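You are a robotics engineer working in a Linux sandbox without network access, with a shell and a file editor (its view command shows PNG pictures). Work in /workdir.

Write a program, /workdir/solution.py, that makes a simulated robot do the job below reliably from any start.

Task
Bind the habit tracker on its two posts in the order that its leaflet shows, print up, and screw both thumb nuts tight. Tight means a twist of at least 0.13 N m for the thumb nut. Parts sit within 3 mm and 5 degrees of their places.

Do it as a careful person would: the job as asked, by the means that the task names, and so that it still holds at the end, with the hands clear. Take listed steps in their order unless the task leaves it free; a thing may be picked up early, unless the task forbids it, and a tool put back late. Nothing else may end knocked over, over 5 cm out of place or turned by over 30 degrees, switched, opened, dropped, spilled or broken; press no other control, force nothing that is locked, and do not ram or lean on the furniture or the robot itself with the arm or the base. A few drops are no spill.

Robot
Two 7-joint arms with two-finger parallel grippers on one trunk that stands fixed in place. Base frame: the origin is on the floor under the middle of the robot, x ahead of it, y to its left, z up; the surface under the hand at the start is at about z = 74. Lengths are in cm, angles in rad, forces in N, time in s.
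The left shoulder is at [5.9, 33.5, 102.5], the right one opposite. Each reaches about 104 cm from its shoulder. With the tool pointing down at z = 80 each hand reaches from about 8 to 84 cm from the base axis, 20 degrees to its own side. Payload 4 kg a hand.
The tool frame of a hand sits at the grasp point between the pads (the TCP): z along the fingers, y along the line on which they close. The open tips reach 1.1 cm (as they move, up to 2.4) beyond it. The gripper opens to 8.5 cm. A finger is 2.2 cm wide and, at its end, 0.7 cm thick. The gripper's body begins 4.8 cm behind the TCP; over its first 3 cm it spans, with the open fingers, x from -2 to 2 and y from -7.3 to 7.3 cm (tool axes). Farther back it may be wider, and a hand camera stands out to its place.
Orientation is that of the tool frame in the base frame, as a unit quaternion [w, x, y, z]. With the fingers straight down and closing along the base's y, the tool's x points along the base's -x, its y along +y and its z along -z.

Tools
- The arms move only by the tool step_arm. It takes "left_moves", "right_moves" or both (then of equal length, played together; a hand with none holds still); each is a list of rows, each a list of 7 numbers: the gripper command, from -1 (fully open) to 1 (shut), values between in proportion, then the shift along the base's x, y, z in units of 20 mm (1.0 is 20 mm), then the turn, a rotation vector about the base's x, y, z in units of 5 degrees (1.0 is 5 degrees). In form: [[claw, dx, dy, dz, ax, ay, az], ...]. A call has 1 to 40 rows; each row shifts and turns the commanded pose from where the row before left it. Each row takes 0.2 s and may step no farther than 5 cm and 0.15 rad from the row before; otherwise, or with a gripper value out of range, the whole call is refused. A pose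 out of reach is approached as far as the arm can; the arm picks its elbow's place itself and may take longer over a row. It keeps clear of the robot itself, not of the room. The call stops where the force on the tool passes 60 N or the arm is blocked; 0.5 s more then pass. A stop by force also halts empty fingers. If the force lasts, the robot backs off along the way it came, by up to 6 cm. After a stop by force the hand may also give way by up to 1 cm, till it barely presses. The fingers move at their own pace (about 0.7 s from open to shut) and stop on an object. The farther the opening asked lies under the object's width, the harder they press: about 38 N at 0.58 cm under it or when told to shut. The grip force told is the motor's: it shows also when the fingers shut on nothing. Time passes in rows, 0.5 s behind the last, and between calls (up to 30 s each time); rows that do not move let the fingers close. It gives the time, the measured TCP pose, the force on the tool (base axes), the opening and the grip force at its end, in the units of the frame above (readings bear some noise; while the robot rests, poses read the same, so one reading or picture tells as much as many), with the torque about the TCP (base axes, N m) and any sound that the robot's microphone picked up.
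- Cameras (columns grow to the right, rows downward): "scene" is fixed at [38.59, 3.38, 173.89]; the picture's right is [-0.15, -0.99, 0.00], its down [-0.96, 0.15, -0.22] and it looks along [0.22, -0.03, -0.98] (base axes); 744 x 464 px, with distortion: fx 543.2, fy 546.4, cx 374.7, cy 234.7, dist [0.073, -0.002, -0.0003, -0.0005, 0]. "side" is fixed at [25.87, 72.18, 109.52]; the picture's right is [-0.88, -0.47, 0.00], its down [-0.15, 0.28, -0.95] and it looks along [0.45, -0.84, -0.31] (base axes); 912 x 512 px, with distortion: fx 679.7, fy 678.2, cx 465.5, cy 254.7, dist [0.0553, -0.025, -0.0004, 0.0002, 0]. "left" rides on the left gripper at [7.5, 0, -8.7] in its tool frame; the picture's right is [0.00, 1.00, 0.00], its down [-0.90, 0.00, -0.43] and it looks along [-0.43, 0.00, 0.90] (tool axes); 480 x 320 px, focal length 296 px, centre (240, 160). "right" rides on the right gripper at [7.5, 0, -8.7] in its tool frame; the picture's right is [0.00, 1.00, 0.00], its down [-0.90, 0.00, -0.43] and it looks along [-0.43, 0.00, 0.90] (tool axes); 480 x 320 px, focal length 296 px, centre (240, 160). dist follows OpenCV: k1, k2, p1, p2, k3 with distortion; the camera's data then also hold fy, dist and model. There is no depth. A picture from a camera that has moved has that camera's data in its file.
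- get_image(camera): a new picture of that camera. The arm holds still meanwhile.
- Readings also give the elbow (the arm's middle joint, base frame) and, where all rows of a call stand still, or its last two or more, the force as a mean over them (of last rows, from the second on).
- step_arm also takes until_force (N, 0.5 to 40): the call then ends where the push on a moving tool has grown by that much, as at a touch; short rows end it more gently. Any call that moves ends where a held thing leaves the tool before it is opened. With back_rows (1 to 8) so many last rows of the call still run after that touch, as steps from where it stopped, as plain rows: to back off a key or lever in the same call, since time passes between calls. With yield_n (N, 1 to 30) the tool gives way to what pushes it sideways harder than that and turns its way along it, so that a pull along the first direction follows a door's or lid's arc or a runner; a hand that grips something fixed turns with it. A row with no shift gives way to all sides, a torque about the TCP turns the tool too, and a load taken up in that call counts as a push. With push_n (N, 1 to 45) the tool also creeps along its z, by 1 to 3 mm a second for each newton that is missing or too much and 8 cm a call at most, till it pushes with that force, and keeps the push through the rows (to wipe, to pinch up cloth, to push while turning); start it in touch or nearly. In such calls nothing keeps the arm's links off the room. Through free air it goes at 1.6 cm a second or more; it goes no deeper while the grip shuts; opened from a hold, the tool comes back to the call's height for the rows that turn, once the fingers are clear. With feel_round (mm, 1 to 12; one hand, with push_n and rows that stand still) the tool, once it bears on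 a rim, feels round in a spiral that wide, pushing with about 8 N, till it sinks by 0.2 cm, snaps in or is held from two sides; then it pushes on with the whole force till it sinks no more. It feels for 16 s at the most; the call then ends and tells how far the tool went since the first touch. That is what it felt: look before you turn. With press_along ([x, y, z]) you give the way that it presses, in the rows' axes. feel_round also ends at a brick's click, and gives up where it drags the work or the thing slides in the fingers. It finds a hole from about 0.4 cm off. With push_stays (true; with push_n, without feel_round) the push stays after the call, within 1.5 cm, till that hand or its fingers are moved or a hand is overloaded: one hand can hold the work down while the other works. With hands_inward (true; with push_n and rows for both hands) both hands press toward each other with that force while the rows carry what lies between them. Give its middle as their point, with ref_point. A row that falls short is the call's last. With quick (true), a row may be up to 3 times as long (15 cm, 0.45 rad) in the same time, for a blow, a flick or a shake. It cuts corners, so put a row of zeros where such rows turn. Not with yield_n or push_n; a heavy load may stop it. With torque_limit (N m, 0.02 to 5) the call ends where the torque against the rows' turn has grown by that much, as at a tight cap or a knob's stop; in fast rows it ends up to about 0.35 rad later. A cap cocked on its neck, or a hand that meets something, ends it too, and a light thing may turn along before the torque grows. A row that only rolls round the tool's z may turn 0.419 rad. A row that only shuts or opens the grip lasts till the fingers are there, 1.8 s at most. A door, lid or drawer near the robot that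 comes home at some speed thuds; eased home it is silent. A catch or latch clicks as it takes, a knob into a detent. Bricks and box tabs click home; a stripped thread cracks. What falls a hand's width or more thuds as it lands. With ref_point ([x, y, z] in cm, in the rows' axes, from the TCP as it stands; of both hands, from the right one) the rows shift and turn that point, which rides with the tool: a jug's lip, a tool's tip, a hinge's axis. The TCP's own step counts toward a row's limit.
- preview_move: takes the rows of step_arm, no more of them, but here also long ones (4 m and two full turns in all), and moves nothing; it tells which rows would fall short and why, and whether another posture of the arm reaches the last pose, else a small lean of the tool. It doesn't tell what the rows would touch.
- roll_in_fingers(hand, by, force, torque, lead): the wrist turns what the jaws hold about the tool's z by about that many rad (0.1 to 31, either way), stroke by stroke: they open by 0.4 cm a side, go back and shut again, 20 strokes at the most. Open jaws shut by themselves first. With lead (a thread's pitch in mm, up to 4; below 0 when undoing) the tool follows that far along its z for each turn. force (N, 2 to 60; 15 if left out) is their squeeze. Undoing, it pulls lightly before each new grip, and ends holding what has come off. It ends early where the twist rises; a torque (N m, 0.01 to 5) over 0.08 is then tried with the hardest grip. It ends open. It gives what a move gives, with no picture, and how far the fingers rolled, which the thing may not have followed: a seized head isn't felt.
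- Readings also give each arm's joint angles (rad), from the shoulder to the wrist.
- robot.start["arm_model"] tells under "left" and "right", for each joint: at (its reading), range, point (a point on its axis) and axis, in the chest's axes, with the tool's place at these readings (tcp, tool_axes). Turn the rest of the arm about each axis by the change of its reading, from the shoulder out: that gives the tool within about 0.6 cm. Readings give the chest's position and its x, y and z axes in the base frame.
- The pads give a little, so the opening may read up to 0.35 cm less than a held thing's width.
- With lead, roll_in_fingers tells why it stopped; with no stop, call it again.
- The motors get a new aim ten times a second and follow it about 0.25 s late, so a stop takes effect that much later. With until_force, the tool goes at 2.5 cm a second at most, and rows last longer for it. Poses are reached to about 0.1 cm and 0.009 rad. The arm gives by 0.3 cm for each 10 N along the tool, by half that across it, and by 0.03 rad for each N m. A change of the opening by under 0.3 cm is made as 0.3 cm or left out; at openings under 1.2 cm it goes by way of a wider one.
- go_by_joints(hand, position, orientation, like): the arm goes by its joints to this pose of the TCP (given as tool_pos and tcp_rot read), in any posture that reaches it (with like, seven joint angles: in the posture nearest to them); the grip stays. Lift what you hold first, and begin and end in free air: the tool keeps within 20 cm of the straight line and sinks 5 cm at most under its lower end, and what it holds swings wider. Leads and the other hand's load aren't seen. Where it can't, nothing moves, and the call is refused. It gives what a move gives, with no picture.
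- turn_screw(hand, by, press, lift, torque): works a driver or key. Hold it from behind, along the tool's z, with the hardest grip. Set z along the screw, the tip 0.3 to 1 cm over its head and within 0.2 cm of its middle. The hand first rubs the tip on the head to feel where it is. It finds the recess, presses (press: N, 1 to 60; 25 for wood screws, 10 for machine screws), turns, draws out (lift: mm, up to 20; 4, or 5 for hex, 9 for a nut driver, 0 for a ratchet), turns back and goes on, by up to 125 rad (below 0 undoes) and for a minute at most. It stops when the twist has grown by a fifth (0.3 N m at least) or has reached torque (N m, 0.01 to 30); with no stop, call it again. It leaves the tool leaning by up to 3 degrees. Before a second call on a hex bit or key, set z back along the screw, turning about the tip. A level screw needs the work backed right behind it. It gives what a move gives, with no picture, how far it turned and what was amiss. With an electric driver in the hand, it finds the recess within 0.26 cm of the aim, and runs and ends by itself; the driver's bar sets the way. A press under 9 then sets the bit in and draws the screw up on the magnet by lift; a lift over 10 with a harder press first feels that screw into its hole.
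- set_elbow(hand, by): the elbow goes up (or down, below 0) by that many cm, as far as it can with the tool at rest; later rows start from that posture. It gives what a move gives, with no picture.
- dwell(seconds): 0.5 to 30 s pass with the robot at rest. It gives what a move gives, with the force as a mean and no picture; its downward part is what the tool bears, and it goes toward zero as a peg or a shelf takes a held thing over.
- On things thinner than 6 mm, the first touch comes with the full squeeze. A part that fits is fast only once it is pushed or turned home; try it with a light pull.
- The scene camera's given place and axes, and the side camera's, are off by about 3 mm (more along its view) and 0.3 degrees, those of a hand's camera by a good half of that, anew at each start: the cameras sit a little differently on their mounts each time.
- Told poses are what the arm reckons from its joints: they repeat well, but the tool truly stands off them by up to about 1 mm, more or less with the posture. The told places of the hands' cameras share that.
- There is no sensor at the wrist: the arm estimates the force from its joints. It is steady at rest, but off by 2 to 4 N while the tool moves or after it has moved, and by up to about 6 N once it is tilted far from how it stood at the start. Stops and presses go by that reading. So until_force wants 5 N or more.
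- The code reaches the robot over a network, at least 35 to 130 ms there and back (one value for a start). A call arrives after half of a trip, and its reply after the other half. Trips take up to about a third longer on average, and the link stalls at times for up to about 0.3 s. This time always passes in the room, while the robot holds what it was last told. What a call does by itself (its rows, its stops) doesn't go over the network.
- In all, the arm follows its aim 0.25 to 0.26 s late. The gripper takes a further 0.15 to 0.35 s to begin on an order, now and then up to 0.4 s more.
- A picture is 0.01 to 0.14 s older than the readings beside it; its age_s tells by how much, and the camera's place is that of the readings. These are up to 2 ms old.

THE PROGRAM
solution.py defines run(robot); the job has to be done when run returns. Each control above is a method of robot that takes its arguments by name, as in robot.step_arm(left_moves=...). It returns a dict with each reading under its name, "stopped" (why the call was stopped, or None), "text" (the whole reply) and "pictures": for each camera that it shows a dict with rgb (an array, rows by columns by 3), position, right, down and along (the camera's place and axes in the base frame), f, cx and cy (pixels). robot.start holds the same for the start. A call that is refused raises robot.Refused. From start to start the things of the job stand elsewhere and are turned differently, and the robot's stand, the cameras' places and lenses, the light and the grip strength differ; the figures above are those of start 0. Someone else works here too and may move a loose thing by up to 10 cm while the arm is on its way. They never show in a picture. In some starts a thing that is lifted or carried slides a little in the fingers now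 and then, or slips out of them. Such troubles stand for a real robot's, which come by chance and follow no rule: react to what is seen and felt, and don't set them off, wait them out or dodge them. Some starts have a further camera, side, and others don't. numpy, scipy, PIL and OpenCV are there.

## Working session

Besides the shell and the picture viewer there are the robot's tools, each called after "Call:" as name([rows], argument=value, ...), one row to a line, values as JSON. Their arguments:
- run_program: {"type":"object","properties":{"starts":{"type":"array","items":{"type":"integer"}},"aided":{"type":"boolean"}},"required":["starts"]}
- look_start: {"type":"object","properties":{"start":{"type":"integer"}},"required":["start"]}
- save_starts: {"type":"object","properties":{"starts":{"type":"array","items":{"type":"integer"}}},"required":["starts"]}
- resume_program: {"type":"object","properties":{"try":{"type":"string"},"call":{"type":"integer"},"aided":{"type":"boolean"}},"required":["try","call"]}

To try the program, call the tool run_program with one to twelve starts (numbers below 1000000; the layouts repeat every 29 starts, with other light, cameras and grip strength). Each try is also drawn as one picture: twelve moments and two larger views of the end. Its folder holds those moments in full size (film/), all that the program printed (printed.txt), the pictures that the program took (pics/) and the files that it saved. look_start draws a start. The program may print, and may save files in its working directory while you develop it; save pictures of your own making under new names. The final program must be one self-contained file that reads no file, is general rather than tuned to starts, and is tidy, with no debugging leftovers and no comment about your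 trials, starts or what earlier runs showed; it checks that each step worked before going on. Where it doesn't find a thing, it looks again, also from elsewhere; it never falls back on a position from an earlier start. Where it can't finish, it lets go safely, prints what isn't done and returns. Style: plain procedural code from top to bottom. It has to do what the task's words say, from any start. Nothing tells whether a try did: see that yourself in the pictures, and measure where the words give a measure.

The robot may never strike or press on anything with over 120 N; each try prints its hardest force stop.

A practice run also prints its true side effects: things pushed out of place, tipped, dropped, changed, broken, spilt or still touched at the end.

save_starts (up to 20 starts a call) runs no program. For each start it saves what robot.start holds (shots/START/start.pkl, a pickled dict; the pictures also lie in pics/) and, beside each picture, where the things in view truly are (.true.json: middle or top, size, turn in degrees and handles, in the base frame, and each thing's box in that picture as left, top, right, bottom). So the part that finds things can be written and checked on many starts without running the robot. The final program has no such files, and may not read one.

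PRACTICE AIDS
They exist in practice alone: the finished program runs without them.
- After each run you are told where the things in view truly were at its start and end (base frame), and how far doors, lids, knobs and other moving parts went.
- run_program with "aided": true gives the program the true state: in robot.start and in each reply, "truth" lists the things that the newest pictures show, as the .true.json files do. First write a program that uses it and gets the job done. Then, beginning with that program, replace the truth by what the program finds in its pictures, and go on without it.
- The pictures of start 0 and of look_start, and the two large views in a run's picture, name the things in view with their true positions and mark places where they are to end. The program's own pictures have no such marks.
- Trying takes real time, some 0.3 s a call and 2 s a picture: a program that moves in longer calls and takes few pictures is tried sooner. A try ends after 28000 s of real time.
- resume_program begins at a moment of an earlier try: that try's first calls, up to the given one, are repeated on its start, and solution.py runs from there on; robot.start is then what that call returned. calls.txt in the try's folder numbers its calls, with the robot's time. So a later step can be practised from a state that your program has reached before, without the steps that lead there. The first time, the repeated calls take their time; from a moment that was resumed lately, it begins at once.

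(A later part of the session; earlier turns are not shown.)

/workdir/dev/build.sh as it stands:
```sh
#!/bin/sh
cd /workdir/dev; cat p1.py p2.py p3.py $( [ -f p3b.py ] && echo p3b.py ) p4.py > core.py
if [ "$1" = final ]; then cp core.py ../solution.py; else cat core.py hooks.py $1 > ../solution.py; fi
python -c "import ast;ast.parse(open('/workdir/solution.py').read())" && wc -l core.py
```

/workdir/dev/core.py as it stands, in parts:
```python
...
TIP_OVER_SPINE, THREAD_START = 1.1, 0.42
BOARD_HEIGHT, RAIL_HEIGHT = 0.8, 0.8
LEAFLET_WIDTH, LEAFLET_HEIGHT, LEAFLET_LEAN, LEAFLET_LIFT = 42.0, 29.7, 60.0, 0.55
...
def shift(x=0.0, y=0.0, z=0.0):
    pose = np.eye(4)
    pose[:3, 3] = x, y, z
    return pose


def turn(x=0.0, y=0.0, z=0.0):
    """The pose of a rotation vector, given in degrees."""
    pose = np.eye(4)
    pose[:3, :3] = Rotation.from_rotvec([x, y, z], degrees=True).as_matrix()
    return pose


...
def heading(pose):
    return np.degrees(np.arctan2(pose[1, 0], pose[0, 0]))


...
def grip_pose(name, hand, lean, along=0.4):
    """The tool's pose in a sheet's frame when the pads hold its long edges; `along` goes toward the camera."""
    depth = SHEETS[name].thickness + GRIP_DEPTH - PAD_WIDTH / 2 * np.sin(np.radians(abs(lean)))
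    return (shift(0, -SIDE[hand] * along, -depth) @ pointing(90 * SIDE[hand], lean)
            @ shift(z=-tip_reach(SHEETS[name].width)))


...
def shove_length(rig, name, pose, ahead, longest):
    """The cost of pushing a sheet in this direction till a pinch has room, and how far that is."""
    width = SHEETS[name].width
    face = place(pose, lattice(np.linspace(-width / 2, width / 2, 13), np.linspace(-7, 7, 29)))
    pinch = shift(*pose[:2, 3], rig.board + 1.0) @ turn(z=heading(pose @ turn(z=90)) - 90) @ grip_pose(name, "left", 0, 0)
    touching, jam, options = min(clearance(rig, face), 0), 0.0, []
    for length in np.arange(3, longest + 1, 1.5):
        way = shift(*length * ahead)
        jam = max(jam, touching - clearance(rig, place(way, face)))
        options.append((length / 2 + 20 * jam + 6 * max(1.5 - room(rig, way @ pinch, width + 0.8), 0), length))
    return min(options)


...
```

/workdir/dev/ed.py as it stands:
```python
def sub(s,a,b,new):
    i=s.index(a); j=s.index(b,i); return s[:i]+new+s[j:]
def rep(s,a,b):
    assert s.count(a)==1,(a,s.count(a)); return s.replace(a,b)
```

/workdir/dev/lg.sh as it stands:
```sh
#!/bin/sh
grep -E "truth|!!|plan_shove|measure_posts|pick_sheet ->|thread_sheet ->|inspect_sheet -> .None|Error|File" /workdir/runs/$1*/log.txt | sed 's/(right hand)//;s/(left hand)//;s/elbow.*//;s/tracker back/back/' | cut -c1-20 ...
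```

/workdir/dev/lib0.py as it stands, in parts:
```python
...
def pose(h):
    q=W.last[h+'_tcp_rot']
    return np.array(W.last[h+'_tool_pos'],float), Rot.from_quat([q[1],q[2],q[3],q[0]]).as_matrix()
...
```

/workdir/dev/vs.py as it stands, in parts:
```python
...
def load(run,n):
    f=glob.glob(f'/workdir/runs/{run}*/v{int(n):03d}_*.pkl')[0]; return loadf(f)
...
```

```bash
cd /workdir/dev; ./lg.sh 036 30; echo; ./lg.sh 037 30; cat inj.py; cat dr.py
```

```text
 375.6 c2       truth [('yellow page ', [72.0, 3.1, 78.0], -81.0, 51), ('back', [68.0, -2.4, 77.3], -90.0, 0)]
 382.7 c4    plan_shove yellow page block (74.51 3.38 75.27 h-179.1 t51.3) -> [right (75.77 -7.14 77.36 h99.0 t12.0) (-1.25 7.90 0.00 h0.0 t0.0)]
 402.1 c8 !! move right to (75.77 -7.14 76.86 h99.0 t12.0) at (75.86 -7.08 77.68 h98.9 t12.4) row 17 : TOUCH [-1.2, -1.6, -1.5] gap 0.0 
 409.8 c10 !! move right to (74.61 0.82 77.76 h98.9 t12.4) at (74.84 -0.33 77.80 h98.6 t11.9) row 31 : TOUCH [0.4, -2.4, -1.9] gap 0.0 
 412.0 c12 !! move right to (74.61 0.82 78.03 h98.9 t12.4) at (74.81 -0.32 77.94 h98.8 t12.1) row 4 : TOUCH [-0.3, -3.6, -4.7] gap 0.0 
 414.5 c14 !! move right to (74.61 0.82 78.33 h98.9 t12.4) at (74.87 -0.23 78.37 h99.2 t12.4) row 5 : TOUCH [0.6, -2.0, -3.2] gap 0.0 
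 433.0 c23       truth [('yellow page ', [73.0, 7.3, 76.2], -72.0, 15), ('back', [68.0, -2.4, 77.3], -90.0, 0)]
 433.0 c23    measure_posts (68.01 -2.33 75.24 h0.0 t0.0) -> [(68.12 -2.24 75.24 h-0.1 t0.0) 0.70]
 440.6 c26       truth [('yellow page ', [73.0, 7.3, 76.2], -72.0, 15), ('back', [68.0, -2.4, 77.3], -90.0, 0)]
 440.6 c26    measure_posts (67.73 -2.14 75.12 h-0.3 t0.0) -> [(67.78 -2.20 75.12 h-0.1 t0.0) 0.70]
 449.0 c29       truth [('yellow page ', [73.0, 7.3, 76.2], -72.0, 15), ('back', [68.0, -2.4, 77.3], -90.0, 0)]
 463.4 c36    pick_sheet -> True
 472.8 c43    thread_sheet -> True
 476.9 c47       truth [('yellow page ', [67.9, -2.4, 77.0], -90.0, 0), ('back', [67.9, -2.4, 77.3], -90.0, 0)]

 600.4 c2       truth [('starry front', [62.9, -2.4, 77.1], -90.0, 30), ('back', [67.9, -2.3, 77.3], -90.0, 0)]
 600.4 c2    plan_shove front cover (62.81 -2.35 77.31 h-0.5 t28.0) -> [right (63.04 -12.85 79.13 h89.7 t0.0) (0.06 12.50 0.00 h0.0 t0.0)]
 644.4 c18       truth [('starry front', [61.8, 7.7, 75.6], -88.0, 5), ('back', [67.9, -2.3, 77.3], -90.0, 0)]
 644.4 c18    measure_posts (67.96 -2.29 75.20 h-0.0 t0.0) -> [(68.06 -2.13 75.20 h-0.0 t0.0) 0.79]
 652.1 c21       truth [('starry front', [61.8, 7.7, 75.6], -88.0, 5), ('back', [67.9, -2.3, 77.3], -90.0, 0)]
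 652.1 c21    measure_posts (67.76 -2.27 75.09 h-0.4 t0.0) -> [(67.83 -2.32 75.09 h0.1 t0.0) 0.79]
 659.1 c24       truth [('starry front', [61.8, 7.7, 75.6], -88.0, 5), ('back', [67.9, -2.3, 77.3], -90.0, 0)]
 670.7 c31    pick_sheet -> True
 679.0 c38    thread_sheet -> True
 682.8 c42       truth [('starry front', [67.9, -2.4, 78.4], -90.0, 0), ('back', [67.9, -2.3, 77.3], -90.0, 0)]
# practice: drops by opening the fingers in mid-carry
_I = SimpleNamespace(arm=False, rng=None, p=0.75, name=None, done=set(), nuts=False)
def _tr(name):
    key = {'front cover': 'front'}.get(name, name)
    return [(x['centre'], x['yaw'], x['tilt']) for x in _S.truth or [] if key in x['name']]
_thread = thread_sheet
def thread_sheet(rig, hand, name, hold):
    _I.arm = name not in _I.done and _I.rng.random() < _I.p; _I.done.add(name); _I.name = name
    try: return _thread(rig, hand, name, hold)
    finally: _I.arm = False
_look2 = look
def look(rig, camera):
    v = _look2(rig, camera)
    if _I.name and rig.load is None: _log('      truth', _I.name, _tr(_I.name), 'back', _tr('back'))
    return v
class _RI:
    def __init__(s, r): s._r = r
    def __getattr__(s, n):
        x = getattr(s._r, n)
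        if n != 'step_arm': return x
        def g(**k):
            key = [a for a in k if a.endswith('_moves')][0]; rows = k[key]
            if _I.arm and len(k) == 1 and np.linalg.norm(np.sum(rows, 0)[1:3]) > 1.5:
                _I.arm = False
                i = int(_I.rng.uniform(0.15, 1.1) * len(rows)); c = claw_for(_S.rig.load[1] + 1.6)
                rows = rows + [[rows[0][0], 0, 0, 0, 0, 0, 0]] * 4
                r = dict(x(**{key: rows[:i] + [[c] + list(w[1:]) for w in rows[i:i + 3]]}))
                r['stopped'] = 'DROP the held thing left the tool'; _log('   DROP', _I.name, i, len(rows) - 4)
                return r
            return x(**k)
        return g
def _test(robot):
    _I.rng = np.random.default_rng(int(abs(robot.start['left_tool_pos'][0]) * 1000) + int(robot.start['pictures']['scene']['f'] * 100))
    if not _I.nuts: globals()['fasten_nut'] = lambda rig, post: None
    _run(_RI(robot))
# drop summary: dr.py RUN
import sys,glob,re
for d in sorted(sum([glob.glob(f'/workdir/runs/{p}*/log.txt') for p in sys.argv[1:]],[])):
    t=open(d).read(); print(d.split('/')[-2], open(d.replace('log.txt','printed.txt')).read().strip()[:70])
    for part in re.split(r'(?=>> stack_sheet|>> fasten_nut)',t)[1:]:
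        if 'left the tool' not in part: continue
        a=part[part.index('left the tool'):]
        tr=re.search(r'look (\d+).*\n.* c(\d+) +truth (.*?) \[(.*?)\] back \[\(\[(.*?)\]',a)
        ev=''.join({'pick_sheet -> True':'P','pick_sheet -> False':'p','thread_sheet -> True':'T','thread_sheet -> False':'t','inspect_sheet -> [None':'?','>> shove':'S','pick_nut -> True':'P','pick_nut -> False':'p','>> tip_nut':'F','tighten -> True':'T','tighten -> False':'t','inspect_nut -> [None':'?'}[m] for m in re.findall(r'pick_sheet -> \w+|thread_sheet -> \w+|inspect_sheet -> \[None|>> shove|pick_nut -> \w+|>> tip_nut|tighten -> \w+|inspect_nut -> \[None',a))
        if tr: print('   v%s c%s %s %s back %s'%tr.groups(), ev)
        else: print('   ',part[:30],ev)
```

Call:
resume_program(try="023_start2001", call=77, aided=true)

```text
start 2001: the program ran to its end; ended at 137 s after 20 calls; force stops 0; side effects: none; picture: runs/038_start2001/film.png
truly, at the start (base frame, cm): blue page block middle [67.8, 18.6, 75.9], turned -90.0 degrees; blue tab card middle [59.0, -23.8, 75.7], turned -90.0 degrees; orange page block middle [50.2, 18.6, 75.9], turned -90.0 degrees; orange tab card middle [76.6, -23.8, 75.7], turned -90.0 degrees; yellow page block middle [76.6, 18.6, 75.9], turned -90.0 degrees; yellow tab card middle [50.2, -23.8, 75.7], turned -90.0 degrees; green page block middle [59.0, 18.6, 75.9], turned -90.0 degrees; green tab card middle [67.8, -23.8, 75.7], turned -90.0 degrees; starry front cover middle [50.9, -2.4, 75.7], turned -90.0 degrees; spine bar middle [58.4, -2.4, 75.7], turned -90.0 degrees; thumb nut middle [74.9, -1.2, 75.4], turned 89.0 degrees; thumb nut middle [73.7, -5.9, 75.4], turned -80.0 degrees; binding project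 board middle [63.4, -2.4, 74.8], turned -90.0 degrees; tracker back cover middle [67.9, -2.4, 77.3], turned -90.0 degrees
truly, at the end (base frame, cm): blue page block middle [67.9, -2.3, 75.4], turned -91.0 degrees; blue tab card middle [68.0, -2.9, 75.8], turned -90.0 degrees; orange page block middle [50.2, 18.6, 75.9], turned -90.0 degrees; orange tab card middle [76.6, -23.8, 75.7], turned -90.0 degrees; yellow page block middle [76.6, 18.6, 75.9], turned -90.0 degrees; yellow tab card middle [50.2, -23.8, 75.7], turned -90.0 degrees; green page block middle [59.0, 18.6, 75.9], turned -90.0 degrees; green tab card middle [67.8, -23.8, 75.7], turned -90.0 degrees; starry front cover middle [50.9, -2.4, 75.7], turned -90.0 degrees; spine bar middle [58.4, -2.4, 75.7], turned -90.0 degrees; thumb nut middle [74.9, -1.2, 75.4], turned 89.0 degrees; thumb nut middle [73.7, -5.9, 75.4], turned -80.0 degrees; tracker back cover middle [67.9, -2.4, 77.3], turned -90.0 degrees; binding project board middle [63.4, -2.4, 74.8], turned -90.0 degrees; binding leaflet middle [94.7, 6.4, 87.3], turned -95.0 degrees
stacked blue tab card
```

Call:
resume_program(try="023_start2002", call=97, aided=true)

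```text
start 2002: the program ran to its end; ended at 212 s after 47 calls; force stops 0; side effects: none; picture: runs/039_start2002/film.png
truly, at the start (base frame, cm): blue page block middle [67.8, 18.6, 75.9], turned -90.0 degrees; blue tab card middle [59.0, -23.8, 75.7], turned -90.0 degrees; orange page block middle [50.2, 18.6, 75.9], turned -90.0 degrees; orange tab card middle [76.6, -23.8, 75.7], turned -90.0 degrees; yellow page block middle [76.6, 18.6, 75.9], turned -90.0 degrees; yellow tab card middle [50.2, -23.8, 75.7], turned -90.0 degrees; green page block middle [59.0, 18.6, 75.9], turned -90.0 degrees; green tab card middle [67.8, -23.8, 75.7], turned -90.0 degrees; starry front cover middle [50.9, -2.4, 75.7], turned -90.0 degrees; spine bar middle [58.4, -2.4, 75.7], turned -90.0 degrees; thumb nut middle [62.2, 0.0, 75.4], turned 72.0 degrees; thumb nut middle [73.0, -12.3, 75.4], turned 23.0 degrees; binding project board middle [63.4, -2.4, 74.8], turned -90.0 degrees; tracker back cover middle [67.9, -2.4, 77.3], turned -90.0 degrees
truly, at the end (base frame, cm): blue page block middle [67.9, -2.3, 75.4], turned -90.0 degrees; blue tab card middle [67.9, -2.8, 75.8], turned -90.0 degrees; orange page block middle [50.2, 18.6, 75.9], turned -90.0 degrees; orange tab card middle [76.6, -23.8, 75.7], turned -90.0 degrees; yellow page block middle [76.6, 18.6, 75.9], turned -90.0 degrees; yellow tab card middle [50.2, -23.8, 75.7], turned -90.0 degrees; green page block middle [59.0, 18.6, 75.9], turned -90.0 degrees; green tab card middle [67.6, -24.1, 75.7], turned -99.0 degrees; starry front cover middle [50.9, -2.4, 75.7], turned -90.0 degrees; spine bar middle [58.4, -2.4, 75.7], turned -90.0 degrees; thumb nut middle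 [62.2, 0.0, 75.4], turned 72.0 degrees; thumb nut middle [73.0, -12.3, 75.4], turned 23.0 degrees; tracker back cover middle [67.9, -2.4, 77.3], turned -90.0 degrees; binding project board middle [63.4, -2.4, 74.8], turned -90.0 degrees; binding leaflet middle [95.2, -9.5, 87.3], turned -96.0 degrees
stacked blue tab card
```

Call:
resume_program(try="023_start2006", call=166, aided=true)

```text
start 2006: the program ran to its end; ended at 454 s after 140 calls; force stops 0; side effects: none; picture: runs/040_start2006/film.png
truly, at the start (base frame, cm): blue page block middle [62.8, 18.6, 75.9], turned -90.0 degrees; blue tab card middle [54.0, -23.8, 75.7], turned -90.0 degrees; orange page block middle [45.2, 18.6, 75.9], turned -90.0 degrees; orange tab card middle [71.6, -23.8, 75.7], turned -90.0 degrees; yellow page block middle [71.6, 18.6, 75.9], turned -90.0 degrees; yellow tab card middle [45.2, -23.8, 75.7], turned -90.0 degrees; green page block middle [54.0, 18.6, 75.9], turned -90.0 degrees; green tab card middle [62.8, -23.8, 75.7], turned -90.0 degrees; starry front cover middle [45.9, -2.4, 75.7], turned -90.0 degrees; spine bar middle [53.4, -2.4, 75.7], turned -90.0 degrees; thumb nut middle [66.7, 8.5, 75.4], turned 138.0 degrees; thumb nut middle [74.7, -2.5, 75.4], turned 151.0 degrees; binding project board middle [58.4, -2.4, 74.8], turned -90.0 degrees; tracker back cover middle [62.9, -2.4, 77.3], turned -90.0 degrees
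truly, at the end (base frame, cm): blue page block middle [62.9, -2.2, 75.4], turned -91.0 degrees; blue tab card middle [62.8, -2.8, 75.8], turned -91.0 degrees; orange page block middle [62.9, -2.2, 76.2], turned -92.0 degrees; orange tab card middle [63.0, -2.8, 76.6], turned -90.0 degrees; yellow page block middle [71.6, 18.6, 75.9], turned -90.0 degrees; yellow tab card middle [45.2, -23.8, 75.7], turned -90.0 degrees; green page block middle [54.0, 18.6, 75.9], turned -90.0 degrees; green tab card middle [62.3, -23.7, 75.7], turned -81.0 degrees; starry front cover middle [45.9, -2.4, 75.7], turned -90.0 degrees; spine bar middle [53.4, -2.4, 75.7], turned -90.0 degrees; thumb nut middle [66.7, 8.5, 75.4], turned 138.0 degrees; thumb nut middle [74.7, -2.5, 75.4], turned 151.0 degrees; tracker back cover middle [62.9, -2.3, 77.3], turned -90.0 degrees; binding project board middle [58.4, -2.4, 74.8], turned -90.0 degrees; binding leaflet middle [91.7, -3.2, 87.3], turned -86.0 degrees
stacked orange tab card
```

Call:
resume_program(try="023_start2003", call=423, aided=true)

```text
start 2003: the program ran to its end; ended at 629 s after 19 calls; force stops 0; side effects: none; picture: runs/041_start2003/film.png
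truly, at the start (base frame, cm): blue page block middle [67.8, 18.6, 75.9], turned -90.0 degrees; blue tab card middle [59.0, -23.8, 75.7], turned -90.0 degrees; orange page block middle [50.2, 18.6, 75.9], turned -90.0 degrees; orange tab card middle [76.6, -23.8, 75.7], turned -90.0 degrees; yellow page block middle [76.6, 18.6, 75.9], turned -90.0 degrees; yellow tab card middle [50.2, -23.8, 75.7], turned -90.0 degrees; green page block middle [59.0, 18.6, 75.9], turned -90.0 degrees; green tab card middle [67.8, -23.8, 75.7], turned -90.0 degrees; starry front cover middle [50.9, -2.4, 75.7], turned -90.0 degrees; spine bar middle [58.4, -2.4, 75.7], turned -90.0 degrees; thumb nut middle [77.1, -3.6, 75.4], turned -54.0 degrees; thumb nut middle [75.4, -11.5, 75.4], turned 150.0 degrees; binding project board middle [63.4, -2.4, 74.8], turned -90.0 degrees; tracker back cover middle [67.9, -2.4, 77.3], turned -90.0 degrees
truly, at the end (base frame, cm): blue page block middle [67.9, -2.2, 75.4], turned -91.0 degrees; blue tab card middle [68.0, -2.6, 75.8], turned -91.0 degrees; orange page block middle [67.9, -2.4, 76.2], turned -90.0 degrees; orange tab card middle [68.0, -2.8, 76.6], turned -90.0 degrees; yellow page block middle [67.9, -2.3, 76.9], turned -90.0 degrees; yellow tab card middle [67.9, -2.8, 77.3], turned -90.0 degrees; green page block middle [68.0, -2.2, 77.7], turned -90.0 degrees; green tab card middle [67.9, -2.8, 78.1], turned -90.0 degrees; starry front cover middle [67.9, -2.3, 78.4], turned -90.0 degrees; spine bar middle [69.9, -2.4, 78.7], turned -90.0 degrees; thumb nut middle [77.1, -3.6, 75.4], turned -54.0 degrees; thumb nut middle [75.4, -11.5, 75.4], turned 150.0 degrees; tracker back cover middle [68.0, -2.3, 77.3], turned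 -90.0 degrees; binding project board middle [63.4, -2.4, 74.8], turned -90.0 degrees; binding leaflet middle [94.5, -2.7, 87.3], turned -95.0 degrees
stacked spine bar
```

```bash
cd /workdir/dev; ./lg.sh 040 60; ls /workdir/runs | tail -5
```

```text
 234.6 c2       truth [('orange tab c', [67.4, -11.0, 75.9], -98.0, 20), ('back', [62.9, -2.3, 77.3], -90.0, 0)]
 244.6 c8 !! move right to (67.81 -12.71 77.32 h72.1 t32.4) at (68.04 -13.04 77.98 h72.4 t31.9) row 11 : TOUCH [-0.9, -0.5, 2.3] gap 6.72 
 246.7 c10    pick_sheet -> False
 252.1 c15       truth [('orange tab c', [67.3, -10.9, 75.9], -104.0, 21), ('back', [62.9, -2.3, 77.3], -90.0, 0)]
 261.7 c21 !! move right to (66.93 -14.70 77.28 h71.0 t25.5) at (67.15 -14.91 77.93 h71.0 t25.2) row 10 : TOUCH [-1.1, -0.6, 1.9] gap 6.72 
 263.7 c23    pick_sheet -> False
 269.2 c28       truth [('orange tab c', [67.2, -11.0, 75.9], -107.0, 21), ('back', [62.9, -2.3, 77.3], -90.0, 0)]
 278.3 c34 !! move right to (66.96 -13.56 77.27 h67.7 t25.4) at (67.28 -13.82 77.76 h67.6 t24.8)  [-0.5, -3.0, 5.7] gap 6.75 
 280.3 c36    pick_sheet -> False
 286.3 c41       truth [('orange tab c', [67.1, -10.8, 75.9], -110.0, 21), ('back', [62.9, -2.3, 77.3], -90.0, 0)]
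 286.3 c41    plan_shove orange tab card (67.33 -10.29 76.06 h-20.0 t20.9) -> [right (71.96 -1.51 77.65 h70.0 t15.0) (-2.74 -7.52 0.00 h0.0 t0.0)]
 304.0 c47 !! move right to (69.21 -8.98 77.49 h69.7 t14.8) at (70.37 -4.52 77.73 h70.1 t15.5) row 18 : TOUCH [-0.2, 1.3, -0.4] gap 0.0 
 306.2 c49 !! move right to (69.21 -8.98 77.76 h69.7 t14.8) at (70.21 -4.50 77.73 h69.8 t15.5) row 4 : TOUCH [0.0, 2.4, 0.4] gap 0.0 
 308.5 c51 !! move right to (69.21 -8.98 78.06 h69.7 t14.8) at (70.20 -4.55 78.05 h70.2 t15.8) row 4 : TOUCH [0.0, 3.8, 0.4] gap 0.0 
 322.8 c59       truth [('orange tab c', [67.2, -12.6, 75.9], -101.0, 19), ('back', [62.9, -2.3, 77.3], -90.0, 0)]
 322.8 c59    measure_posts (62.91 -2.53 75.21 h0.2 t0.0) -> [(62.95 -2.47 75.21 h-0.3 t0.0) 0.79]
 331.5 c63       truth [('orange tab c', [67.2, -12.6, 75.9], -101.0, 19), ('back', [62.9, -2.3, 77.3], -90.0, 0)]
 331.5 c63    measure_posts (62.99 -2.21 75.11 h-0.3 t0.0) -> [(63.03 -2.20 75.11 h-0.2 t0.0) 0.71]
 334.2 c65       truth [('orange tab c', [67.2, -12.6, 75.9], -101.0, 19), ('back', [62.9, -2.3, 77.3], -90.0, 0)]
 343.4 c71 !! move right to (67.64 -13.25 77.22 h73.6 t24.2) at (67.83 -13.42 77.87 h73.4 t23.9) row 10 : TOUCH [0.6, 0.3, 1.1] gap 6.72 
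 345.4 c73    pick_sheet -> False
 350.7 c78       truth [('orange tab c', [67.3, -12.6, 75.8], -101.0, 19), ('back', [62.9, -2.3, 77.3], -90.0, 0)]
 360.1 c84 !! move right to (67.71 -13.24 77.21 h73.5 t24.5) at (67.94 -13.50 77.74 h73.4 t23.9)  [1.9, -1.8, 5.5] gap 6.8 
 362.0 c86    pick_sheet -> False
 368.1 c91       truth [('orange tab c', [67.1, -12.5, 75.9], -105.0, 19), ('back', [62.9, -2.3, 77.3], -90.0, 0)]
 377.5 c97 !! move right to (67.45 -13.14 77.19 h69.9 t24.4) at (67.73 -13.30 77.73 h70.0 t23.9)  [1.2, -1.7, 6.6] gap 6.8 
 379.7 c99    pick_sheet -> False
 385.6 c104       truth [('orange tab c', [67.2, -12.4, 75.8], -104.0, 19), ('back', [62.9, -2.3, 77.3], -90.0, 0)]
 385.6 c104    plan_shove orange tab card (67.45 -11.86 75.94 h-14.1 t18.7) -> [right (62.86 -13.10 79.02 h-11.0 t19.1) (5.14 -1.30 -0.00 h0.0 t0.0)]
 418.1 c116       truth [('orange tab c', [68.4, -12.6, 75.4], -93.0, 3), ('back', [62.9, -2.3, 77.3], -90.0, 0)]
 418.1 c116    measure_posts (62.91 -2.53 75.21 h0.2 t0.0) -> [(62.92 -2.44 75.21 h-0.4 t0.0) 0.82]
 426.9 c120       truth [('orange tab c', [68.4, -12.6, 75.4], -93.0, 3), ('back', [62.9, -2.3, 77.3], -90.0, 0)]
 426.9 c120    measure_posts (62.99 -2.21 75.11 h-0.3 t0.0) -> [(62.96 -2.28 75.11 h-0.3 t0.0) 0.71]
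 429.9 c122       truth [('orange tab c', [68.4, -12.6, 75.4], -93.0, 3), ('back', [62.9, -2.3, 77.3], -90.0, 0)]
 441.1 c129    pick_sheet -> True
 450.3 c136    thread_sheet -> True
 454.0 c140       truth [('orange tab c', [63.0, -2.8, 76.6], -90.0, 0), ('back', [62.9, -2.3, 77.3], -90.0, 0)]
037_start2002
038_start2001
039_start2002
040_start2006
041_start2003
```

```bash
cd /workdir/dev; cat > /tmp/e.py <<'E'
from ed import *
s=open('p3.py').read()
a='''    pinch = shift(*pose[:2, 3], rig.board + 1.0) @ turn(z=heading(pose @ turn(z=90)) - 90) @ grip_pose(name, "left", 0, 0)
'''
b='''    flat = shift(*pose[:2, 3], rig.board + 1.0) @ turn(z=heading(pose @ turn(z=90)) - 90)
    pinch = flat @ grip_pose(name, "left", 0, 0)
'''
assert a in s
s=s.replace(a,b)
open('p3.py','w').write(s)
E
PYTHONPATH=. python /tmp/e.py; ./build.sh; awk 'length>120{print FILENAME": "FNR": "length}' core.py; python -m pyflakes core.py 2>&1 | head; python - <<'E'
import re,ast
s=open('/workdir/dev/core.py').read()
t=ast.parse(s)
names=[n.name for n in t.body if isinstance(n,ast.FunctionDef)]
for n in t.body:
    if isinstance(n,ast.Assign):
        for x in ast.walk(n.targets[0]):
            if isinstance(x,ast.Name): names.append(x.id)
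for n in names:
    if len(re.findall(r'\b'+n+r'\b',s))<2: print('unused',n)
E
cp core.py core_v4.py
```

```text
1659 core.py
python3.13: No module named pyflakes
unused run
unused RAIL_HEIGHT
```

```bash
cd /workdir/dev; sed -i 's/^BOARD_HEIGHT, RAIL_HEIGHT = 0.8, 0.8$/BOARD_HEIGHT = 0.8/' p1.py; ./build.sh; cp core.py core_v4.py; grep -n "RAIL_HEIGHT" *.py | cut -c1-100 | grep -v core_ ; cat sm.py
```

```text
1659 core.py
# summary of runs: sm.py RUN
import sys,glob,re
for d in sorted(sum([glob.glob(f'/workdir/runs/{p}*/log.txt') for p in sys.argv[1:]],[])):
    L=open(d).read().split('\n'); t='\n'.join(L); out=[]
    c=lambda p: len(re.findall(p,t))
    print(d.split('/')[-2], L[-2][:12], '|', open(d.replace('log.txt','printed.txt')).read().strip()[:150].replace('\n',' '))
    print('   picks %d/%d thread %d/%d inspNone %d | nuts: insp %d/%d pick %d/%d stand %d sunk %s onpost None %d rolls %s | left %d elbow %d sound %d'%(
      c('pick_sheet -> True'),c('>> pick_sheet'),c('thread_sheet -> True'),c('>> thread_sheet'),c(r'inspect_sheet -> \[None'),
      c(r'inspect_nut -> \[_'),c('>> inspect_nut'),c('pick_nut -> True'),c('>> pick_nut'),c('>> tip_nut'),' '.join(re.findall(r'lower_nut .* -> (\S+)',t)),c('nut_on_post .* -> None'),
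      ' '.join(('%.0f'%float(m[1])+('T' if 'torque asked' in m[0] else '' if m[0].strip()=='None' else '?')) for m in re.findall(r"roll_in_fingers \{.*\} (.*) (\S+) \d+ \[.*\] \[",t)),c('left the tool'),c(r'c\d+ elbow'),c('!! sound')))
```

Call:
run_program(starts=[4001,4002,4003,4004,4005,4006], aided=false)

```text
start 4001: the program ran to its end; ended at 861 s after 347 calls; force stops 0; side effects: none; picture: runs/042_start4001/film.png
truly, at the start (base frame, cm): blue page block middle [67.8, 18.6, 75.9], turned -90.0 degrees; blue tab card middle [59.0, -23.8, 75.7], turned -90.0 degrees; orange page block middle [50.2, 18.6, 75.9], turned -90.0 degrees; orange tab card middle [76.6, -23.8, 75.7], turned -90.0 degrees; yellow page block middle [76.6, 18.6, 75.9], turned -90.0 degrees; yellow tab card middle [50.2, -23.8, 75.7], turned -90.0 degrees; green page block middle [59.0, 18.6, 75.9], turned -90.0 degrees; green tab card middle [67.8, -23.8, 75.7], turned -90.0 degrees; starry front cover middle [50.9, -2.4, 75.7], turned -90.0 degrees; spine bar middle [58.4, -2.4, 75.7], turned -90.0 degrees; thumb nut middle [75.8, -3.6, 75.4], turned 143.0 degrees; thumb nut middle [78.9, 5.7, 75.4], turned -126.0 degrees; binding project board middle [63.4, -2.4, 74.8], turned -90.0 degrees; tracker back cover middle [67.9, -2.4, 77.3], turned -90.0 degrees
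truly, at the end (base frame, cm): blue page block middle [67.8, -2.4, 75.4], turned -90.0 degrees; blue tab card middle [67.9, -2.9, 75.8], turned -90.0 degrees; orange page block middle [67.9, -2.5, 76.2], turned -91.0 degrees; orange tab card middle [67.9, -2.8, 76.6], turned -91.0 degrees; yellow page block middle [67.9, -2.5, 77.0], turned -90.0 degrees; yellow tab card middle [67.8, -2.8, 77.4], turned -91.0 degrees; green page block middle [67.8, -2.5, 77.8], turned -90.0 degrees; green tab card middle [67.9, -2.9, 78.2], turned -90.0 degrees; starry front cover middle [67.8, -2.4, 78.4], turned -90.0 degrees; spine bar middle [70.0, -2.4, 78.7], turned -90.0 degrees; thumb nut middle [69.9, -7.5, 79.5], turned 128.0 degrees; thumb nut middle [69.9, 2.5, 79.5], turned -113.0 degrees; binding project board middle [63.4, -2.4, 74.8], turned -90.0 degrees; tracker back cover middle [67.9, -2.4, 77.3], turned -90.0 degrees
The habit tracker is bound and both thumb nuts are tight.

start 4002: the program ran to its end; ended at 868 s after 350 calls; force stops 0; side effects: none; picture: runs/042_start4002/film.png
truly, at the start (base frame, cm): blue page block middle [67.8, 18.6, 75.9], turned -90.0 degrees; blue tab card middle [59.0, -23.8, 75.7], turned -90.0 degrees; orange page block middle [50.2, 18.6, 75.9], turned -90.0 degrees; orange tab card middle [76.6, -23.8, 75.7], turned -90.0 degrees; yellow page block middle [76.6, 18.6, 75.9], turned -90.0 degrees; yellow tab card middle [50.2, -23.8, 75.7], turned -90.0 degrees; green page block middle [59.0, 18.6, 75.9], turned -90.0 degrees; green tab card middle [67.8, -23.8, 75.7], turned -90.0 degrees; starry front cover middle [50.9, -2.4, 75.7], turned -90.0 degrees; spine bar middle [58.4, -2.4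, 75.7], turned -90.0 degrees; thumb nut middle [74.9, -1.2, 75.4], turned 89.0 degrees; thumb nut middle [73.7, -5.9, 75.4], turned -80.0 degrees; binding project board middle [63.4, -2.4, 74.8], turned -90.0 degrees; tracker back cover middle [67.9, -2.4, 77.3], turned -90.0 degrees
truly, at the end (base frame, cm): blue page block middle [67.8, -2.4, 75.4], turned -90.0 degrees; blue tab card middle [67.9, -2.8, 75.8], turned -91.0 degrees; orange page block middle [67.9, -2.4, 76.2], turned -90.0 degrees; orange tab card middle [67.9, -2.7, 76.6], turned -91.0 degrees; yellow page block middle [67.8, -2.4, 77.0], turned -90.0 degrees; yellow tab card middle [67.8, -2.8, 77.4], turned -91.0 degrees; green page block middle [67.8, -2.4, 77.8], turned -90.0 degrees; green tab card middle [67.9, -2.8, 78.2], turned -91.0 degrees; starry front cover middle [67.9, -2.4, 78.4], turned -91.0 degrees; spine bar middle [70.0, -2.4, 78.7], turned -91.0 degrees; thumb nut middle [69.9, -7.4, 79.5], turned 83.0 degrees; thumb nut middle [69.9, 2.6, 79.5], turned -87.0 degrees; binding project board middle [63.4, -2.4, 74.8], turned -90.0 degrees; tracker back cover middle [67.9, -2.4, 77.3], turned -90.0 degrees
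The habit tracker is bound and both thumb nuts are tight.

start 4003: the program ran to its end; ended at 888 s after 350 calls; force stops 0; side effects: none; picture: runs/042_start4003/film.png
truly, at the start (base frame, cm): blue page block middle [67.8, 18.6, 75.9], turned -90.0 degrees; blue tab card middle [59.0, -23.8, 75.7], turned -90.0 degrees; orange page block middle [50.2, 18.6, 75.9], turned -90.0 degrees; orange tab card middle [76.6, -23.8, 75.7], turned -90.0 degrees; yellow page block middle [76.6, 18.6, 75.9], turned -90.0 degrees; yellow tab card middle [50.2, -23.8, 75.7], turned -90.0 degrees; green page block middle [59.0, 18.6, 75.9], turned -90.0 degrees; green tab card middle [67.8, -23.8, 75.7], turned -90.0 degrees; starry front cover middle [50.9, -2.4, 75.7], turned -90.0 degrees; spine bar middle [58.4, -2.4, 75.7], turned -90.0 degrees; thumb nut middle [62.2, 0.0, 75.4], turned 72.0 degrees; thumb nut middle [73.0, -12.3, 75.4], turned 23.0 degrees; binding project board middle [63.4, -2.4, 74.8], turned -90.0 degrees; tracker back cover middle [67.9, -2.4, 77.3], turned -90.0 degrees
truly, at the end (base frame, cm): blue page block middle [67.9, -2.3, 75.4], turned -90.0 degrees; blue tab card middle [67.9, -2.7, 75.8], turned -90.0 degrees; orange page block middle [67.8, -2.4, 76.2], turned -91.0 degrees; orange tab card middle [67.9, -2.7, 76.6], turned -90.0 degrees; yellow page block middle [67.9, -2.3, 77.0], turned -90.0 degrees; yellow tab card middle [67.9, -2.7, 77.4], turned -91.0 degrees; green page block middle [67.9, -2.4, 77.8], turned -91.0 degrees; green tab card middle [68.0, -2.7, 78.2], turned -91.0 degrees; starry front cover middle [67.9, -2.2, 78.4], turned -91.0 degrees; spine bar middle [69.9, -2.2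, 78.7], turned -90.0 degrees; thumb nut middle [69.9, 2.7, 79.5], turned 75.0 degrees; thumb nut middle [69.9, -7.3, 79.5], turned 33.0 degrees; binding project board middle [63.4, -2.4, 74.8], turned -90.0 degrees; tracker back cover middle [67.9, -2.3, 77.3], turned -90.0 degrees
The habit tracker is bound and both thumb nuts are tight.

start 4004: the program ran to its end; ended at 866 s after 351 calls; force stops 0; side effects: none; picture: runs/042_start4004/film.png
truly, at the start (base frame, cm): blue page block middle [67.8, 18.6, 75.9], turned -90.0 degrees; blue tab card middle [59.0, -23.8, 75.7], turned -90.0 degrees; orange page block middle [50.2, 18.6, 75.9], turned -90.0 degrees; orange tab card middle [76.6, -23.8, 75.7], turned -90.0 degrees; yellow page block middle [76.6, 18.6, 75.9], turned -90.0 degrees; yellow tab card middle [50.2, -23.8, 75.7], turned -90.0 degrees; green page block middle [59.0, 18.6, 75.9], turned -90.0 degrees; green tab card middle [67.8, -23.8, 75.7], turned -90.0 degrees; starry front cover middle [50.9, -2.4, 75.7], turned -90.0 degrees; spine bar middle [58.4, -2.4, 75.7], turned -90.0 degrees; thumb nut middle [77.1, -3.6, 75.4], turned -54.0 degrees; thumb nut middle [75.4, -11.5, 75.4], turned 150.0 degrees; binding project board middle [63.4, -2.4, 74.8], turned -90.0 degrees; tracker back cover middle [67.9, -2.4, 77.3], turned -90.0 degrees
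truly, at the end (base frame, cm): blue page block middle [67.8, -2.4, 75.4], turned -91.0 degrees; blue tab card middle [67.9, -2.9, 75.8], turned -91.0 degrees; orange page block middle [67.8, -2.5, 76.2], turned -90.0 degrees; orange tab card middle [67.9, -2.7, 76.6], turned -90.0 degrees; yellow page block middle [67.8, -2.5, 77.0], turned -91.0 degrees; yellow tab card middle [67.9, -2.9, 77.4], turned -91.0 degrees; green page block middle [67.9, -2.4, 77.8], turned -90.0 degrees; green tab card middle [67.9, -2.8, 78.2], turned -91.0 degrees; starry front cover middle [67.9, -2.4, 78.4], turned -91.0 degrees; spine bar middle [69.9, -2.3, 78.7], turned -90.0 degrees; thumb nut middle [69.9, 2.6, 79.5], turned -96.0 degrees; thumb nut middle [69.9, -7.4, 79.5], turned 128.0 degrees; binding project board middle [63.4, -2.4, 74.8], turned -90.0 degrees; tracker back cover middle [67.9, -2.4, 77.3], turned -90.0 degrees
The habit tracker is bound and both thumb nuts are tight.

start 4005: the program ran to its end; ended at 863 s after 346 calls; force stops 0; side effects: none; picture: runs/042_start4005/film.png
truly, at the start (base frame, cm): blue page block middle [67.8, 18.6, 75.9], turned -90.0 degrees; blue tab card middle [59.0, -23.8, 75.7], turned -90.0 degrees; orange page block middle [50.2, 18.6, 75.9], turned -90.0 degrees; orange tab card middle [76.6, -23.8, 75.7], turned -90.0 degrees; yellow page block middle [76.6, 18.6, 75.9], turned -90.0 degrees; yellow tab card middle [50.2, -23.8, 75.7], turned -90.0 degrees; green page block middle [59.0, 18.6, 75.9], turned -90.0 degrees; green tab card middle [67.8, -23.8, 75.7], turned -90.0 degrees; starry front cover middle [50.9, -2.4, 75.7], turned -90.0 degrees; spine bar middle [58.4, -2.4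, 75.7], turned -90.0 degrees; thumb nut middle [73.8, 6.5, 75.4], turned 122.0 degrees; thumb nut middle [77.2, -11.6, 75.4], turned -146.0 degrees; binding project board middle [63.4, -2.4, 74.8], turned -90.0 degrees; tracker back cover middle [67.9, -2.4, 77.3], turned -90.0 degrees; binding leaflet middle [92.4, 10.7, 87.3], turned -88.0 degrees
truly, at the end (base frame, cm): blue page block middle [67.9, -2.4, 75.4], turned -91.0 degrees; blue tab card middle [67.9, -2.7, 75.8], turned -91.0 degrees; orange page block middle [67.9, -2.4, 76.2], turned -91.0 degrees; orange tab card middle [68.0, -2.8, 76.6], turned -90.0 degrees; yellow page block middle [67.9, -2.3, 77.0], turned -91.0 degrees; yellow tab card middle [67.9, -2.7, 77.4], turned -91.0 degrees; green page block middle [67.9, -2.4, 77.8], turned -91.0 degrees; green tab card middle [67.9, -2.7, 78.2], turned -91.0 degrees; starry front cover middle [67.9, -2.3, 78.4], turned -91.0 degrees; spine bar middle [70.0, -2.2, 78.7], turned -91.0 degrees; thumb nut middle [69.9, 2.6, 79.5], turned 102.0 degrees; thumb nut middle [69.9, -7.4, 79.5], turned 178.0 degrees; binding project board middle [63.4, -2.4, 74.8], turned -90.0 degrees; tracker back cover middle [67.9, -2.4, 77.3], turned -90.0 degrees
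The habit tracker is bound and both thumb nuts are tight.

start 4006: the program ran to its end; ended at 882 s after 358 calls; force stops 0; side effects: none; picture: runs/042_start4006/film.png
truly, at the start (base frame, cm): blue page block middle [62.8, 18.6, 75.9], turned -90.0 degrees; blue tab card middle [54.0, -23.8, 75.7], turned -90.0 degrees; orange page block middle [45.2, 18.6, 75.9], turned -90.0 degrees; orange tab card middle [71.6, -23.8, 75.7], turned -90.0 degrees; yellow page block middle [71.6, 18.6, 75.9], turned -90.0 degrees; yellow tab card middle [45.2, -23.8, 75.7], turned -90.0 degrees; green page block middle [54.0, 18.6, 75.9], turned -90.0 degrees; green tab card middle [62.8, -23.8, 75.7], turned -90.0 degrees; starry front cover middle [45.9, -2.4, 75.7], turned -90.0 degrees; spine bar middle [53.4, -2.4, 75.7], turned -90.0 degrees; thumb nut middle [68.3, 4.1, 75.4], turned 121.0 degrees; thumb nut middle [81.0, -26.8, 74.6], turned -104.0 degrees; binding project board middle [58.4, -2.4, 74.8], turned -90.0 degrees; tracker back cover middle [62.9, -2.4, 77.3], turned -90.0 degrees
truly, at the end (base frame, cm): blue page block middle [62.9, -2.5, 75.4], turned -91.0 degrees; blue tab card middle [62.9, -2.9, 75.8], turned -91.0 degrees; orange page block middle [62.9, -2.6, 76.2], turned -90.0 degrees; orange tab card middle [62.9, -2.8, 76.6], turned -91.0 degrees; yellow page block middle [62.9, -2.5, 77.0], turned -90.0 degrees; yellow tab card middle [62.9, -2.8, 77.4], turned -90.0 degrees; green page block middle [63.0, -2.4, 77.8], turned -90.0 degrees; green tab card middle [63.0, -2.8, 78.2], turned -91.0 degrees; starry front cover middle [62.8, -2.4, 78.4], turned -90.0 degrees; spine bar middle [65.0,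 -2.4, 78.7], turned -91.0 degrees; thumb nut middle [64.9, -7.5, 79.5], turned 116.0 degrees; thumb nut middle [64.9, 2.5, 79.5], turned -128.0 degrees; binding project board middle [58.4, -2.4, 74.8], turned -90.0 degrees; tracker back cover middle [62.9, -2.4, 77.3], turned -90.0 degrees
The habit tracker is bound and both thumb nuts are tight.
```

```bash
cd /workdir/dev; python sm.py 042; grep -h "learn_order ->" /workdir/runs/042*/log.txt; grep -n -B3 "learn_order ->" /workdir/runs/042_start4006/log.txt | cut -c1-200
```

```text
042_start4001  861.0 c347  | The habit tracker is bound and both thumb nuts are tight.
   picks 10/10 thread 10/10 inspNone 0 | nuts: insp 2/2 pick 2/2 stand 0 sunk 0.44 0.52 onpost None 0 rolls 17 16 6T 17 16 5T | left 0 elbow 1 sound 0
042_start4002  867.6 c350  | The habit tracker is bound and both thumb nuts are tight.
   picks 10/10 thread 10/10 inspNone 0 | nuts: insp 2/2 pick 2/2 stand 0 sunk 0.44 0.53 onpost None 0 rolls 17 16 6T 17 16 5T | left 0 elbow 3 sound 0
042_start4003  888.0 c350  | The habit tracker is bound and both thumb nuts are tight.
   picks 10/10 thread 10/10 inspNone 0 | nuts: insp 2/2 pick 2/2 stand 0 sunk 0.45 0.50 onpost None 0 rolls 17 16 5T 17 16 4T | left 0 elbow 2 sound 0
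042_start4004  866.0 c351  | The habit tracker is bound and both thumb nuts are tight.
   picks 10/10 thread 10/10 inspNone 0 | nuts: insp 2/2 pick 2/2 stand 0 sunk 0.46 0.48 onpost None 0 rolls 17 16 5T 17 16 4T | left 0 elbow 2 sound 0
042_start4005  863.0 c346  | The habit tracker is bound and both thumb nuts are tight.
   picks 10/10 thread 10/10 inspNone 0 | nuts: insp 2/2 pick 2/2 stand 0 sunk 0.43 0.28 onpost None 0 rolls 17 16 6T 17 16 5T | left 0 elbow 1 sound 0
042_start4006  882.3 c358  | The habit tracker is bound and both thumb nuts are tight.
   picks 10/10 thread 10/10 inspNone 0 | nuts: insp 2/2 pick 2/2 stand 0 sunk 0.46 0.51 onpost None 0 rolls 17 16 6T 17 16 5T | left 0 elbow 3 sound 0
  61.2 c42    learn_order -> [blue page block blue tab card orange page block orange tab card yellow page block yellow tab card green page block green tab card front cover spine bar]
  61.1 c42    learn_order -> [blue page block blue tab card orange page block orange tab card yellow page block yellow tab card green page block green tab card front cover spine bar]
  63.4 c42    learn_order -> [blue page block blue tab card orange page block orange tab card yellow page block yellow tab card green page block green tab card front cover spine bar]
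  62.8 c43    learn_order -> [blue page block blue tab card orange page block orange tab card yellow page block yellow tab card green page block green tab card front cover spine bar]
  61.3 c43    learn_order -> [blue page block blue tab card orange page block orange tab card yellow page block yellow tab card green page block green tab card front cover spine bar]
  61.5 c43    learn_order -> [blue page block blue tab card orange page block orange tab card yellow page block yellow tab card green page block green tab card front cover spine bar]
50-  48.2 c37 >> learn_order
51-  58.4 c42    look 10 left (53.28 1.61 114.03 h-179.5 t41.8) 
52-  58.4 c42    spot_leaflet [85.15, 1.58, 74.08] 0 -> [(79.72 -0.60 74.70 h-0.4 t59.7) 0.93]
53:  61.5 c43    learn_order -> [blue page block blue tab card orange page block orange tab card yellow page block yellow tab card green page block green tab card front cover spine bar]
```

View /workdir/runs/042_start4006/film.png

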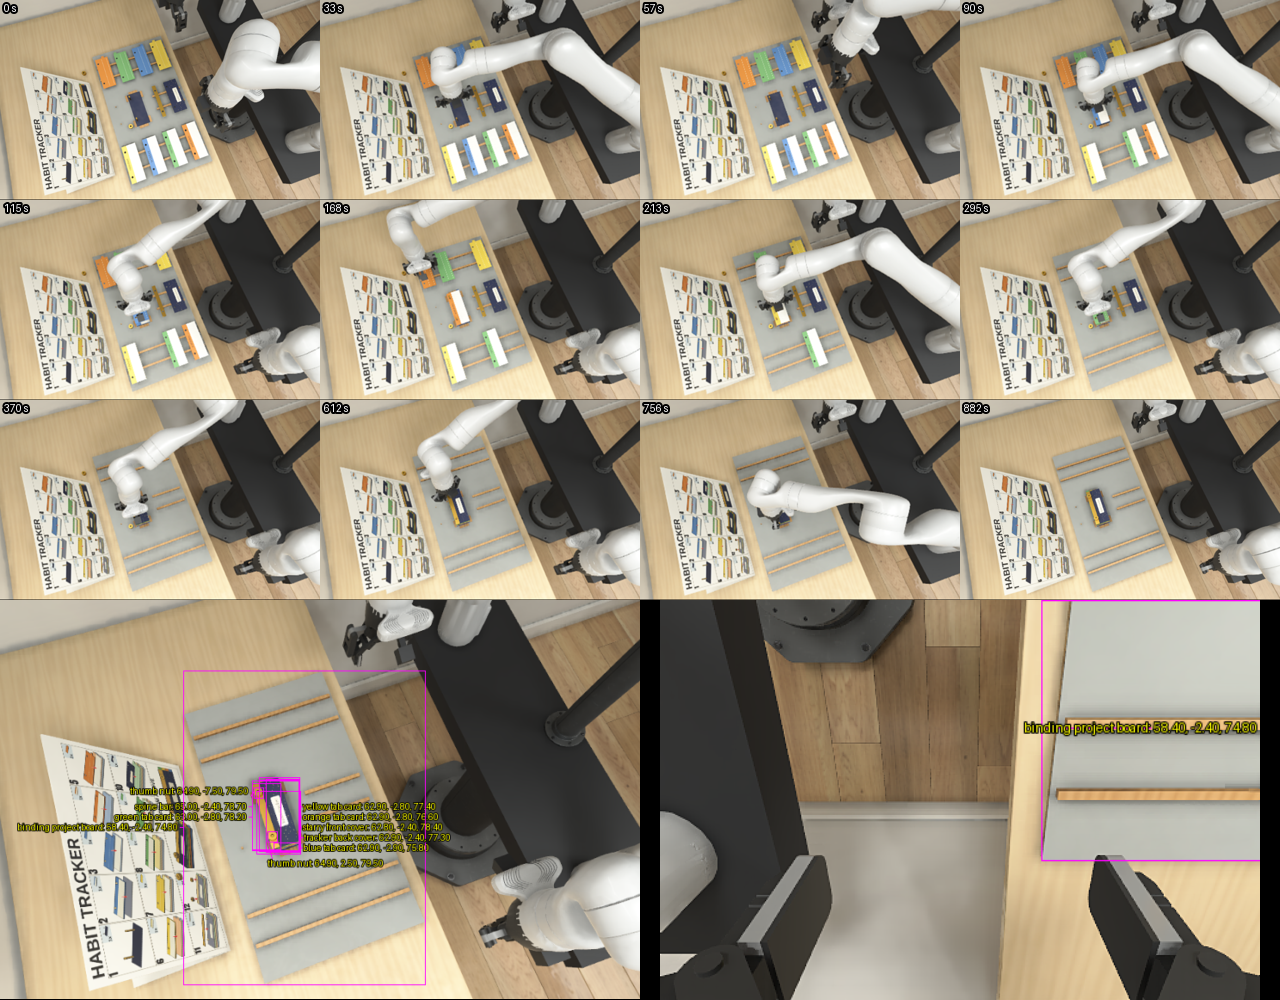

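```bash
cd /workdir/dev; python - <<'E'
import pickle,cv2,glob
r=pickle.load(open(glob.glob('/workdir/runs/042_start4006/v010_*.pkl')[0],'rb'))
im=r['rgb']; im=cv2.resize(im,None,fx=3,fy=3,interpolation=cv2.INTER_CUBIC)
cv2.imwrite('m.png',im[...,::-1])
E
grep -h "c[0-9]* elbow" /workdir/runs/042*/log.txt | head -20
```

```text
 615.0 c301 elbow [10.8, -31.8, 144.29]
  13.5 c7 elbow [10.29, -31.18, 144.29]
 613.8 c299 elbow [10.11, -30.71, 144.3]
 615.1 c301 elbow [9.11, -31.5, 144.4]
 629.8 c298 elbow [10.78, -31.9, 144.3]
 631.1 c300 elbow [9.8, -32.3, 144.41]
 616.1 c300 elbow [10.2, -30.7, 144.29]
 617.3 c302 elbow [9.19, -31.39, 144.41]
 619.8 c300 elbow [10.1, -30.7, 144.3]
  14.8 c8 elbow [10.4, -31.2, 144.3]
 626.0 c305 elbow [10.31, -31.1, 144.29]
 627.2 c307 elbow [9.31, -31.8, 144.4]
```

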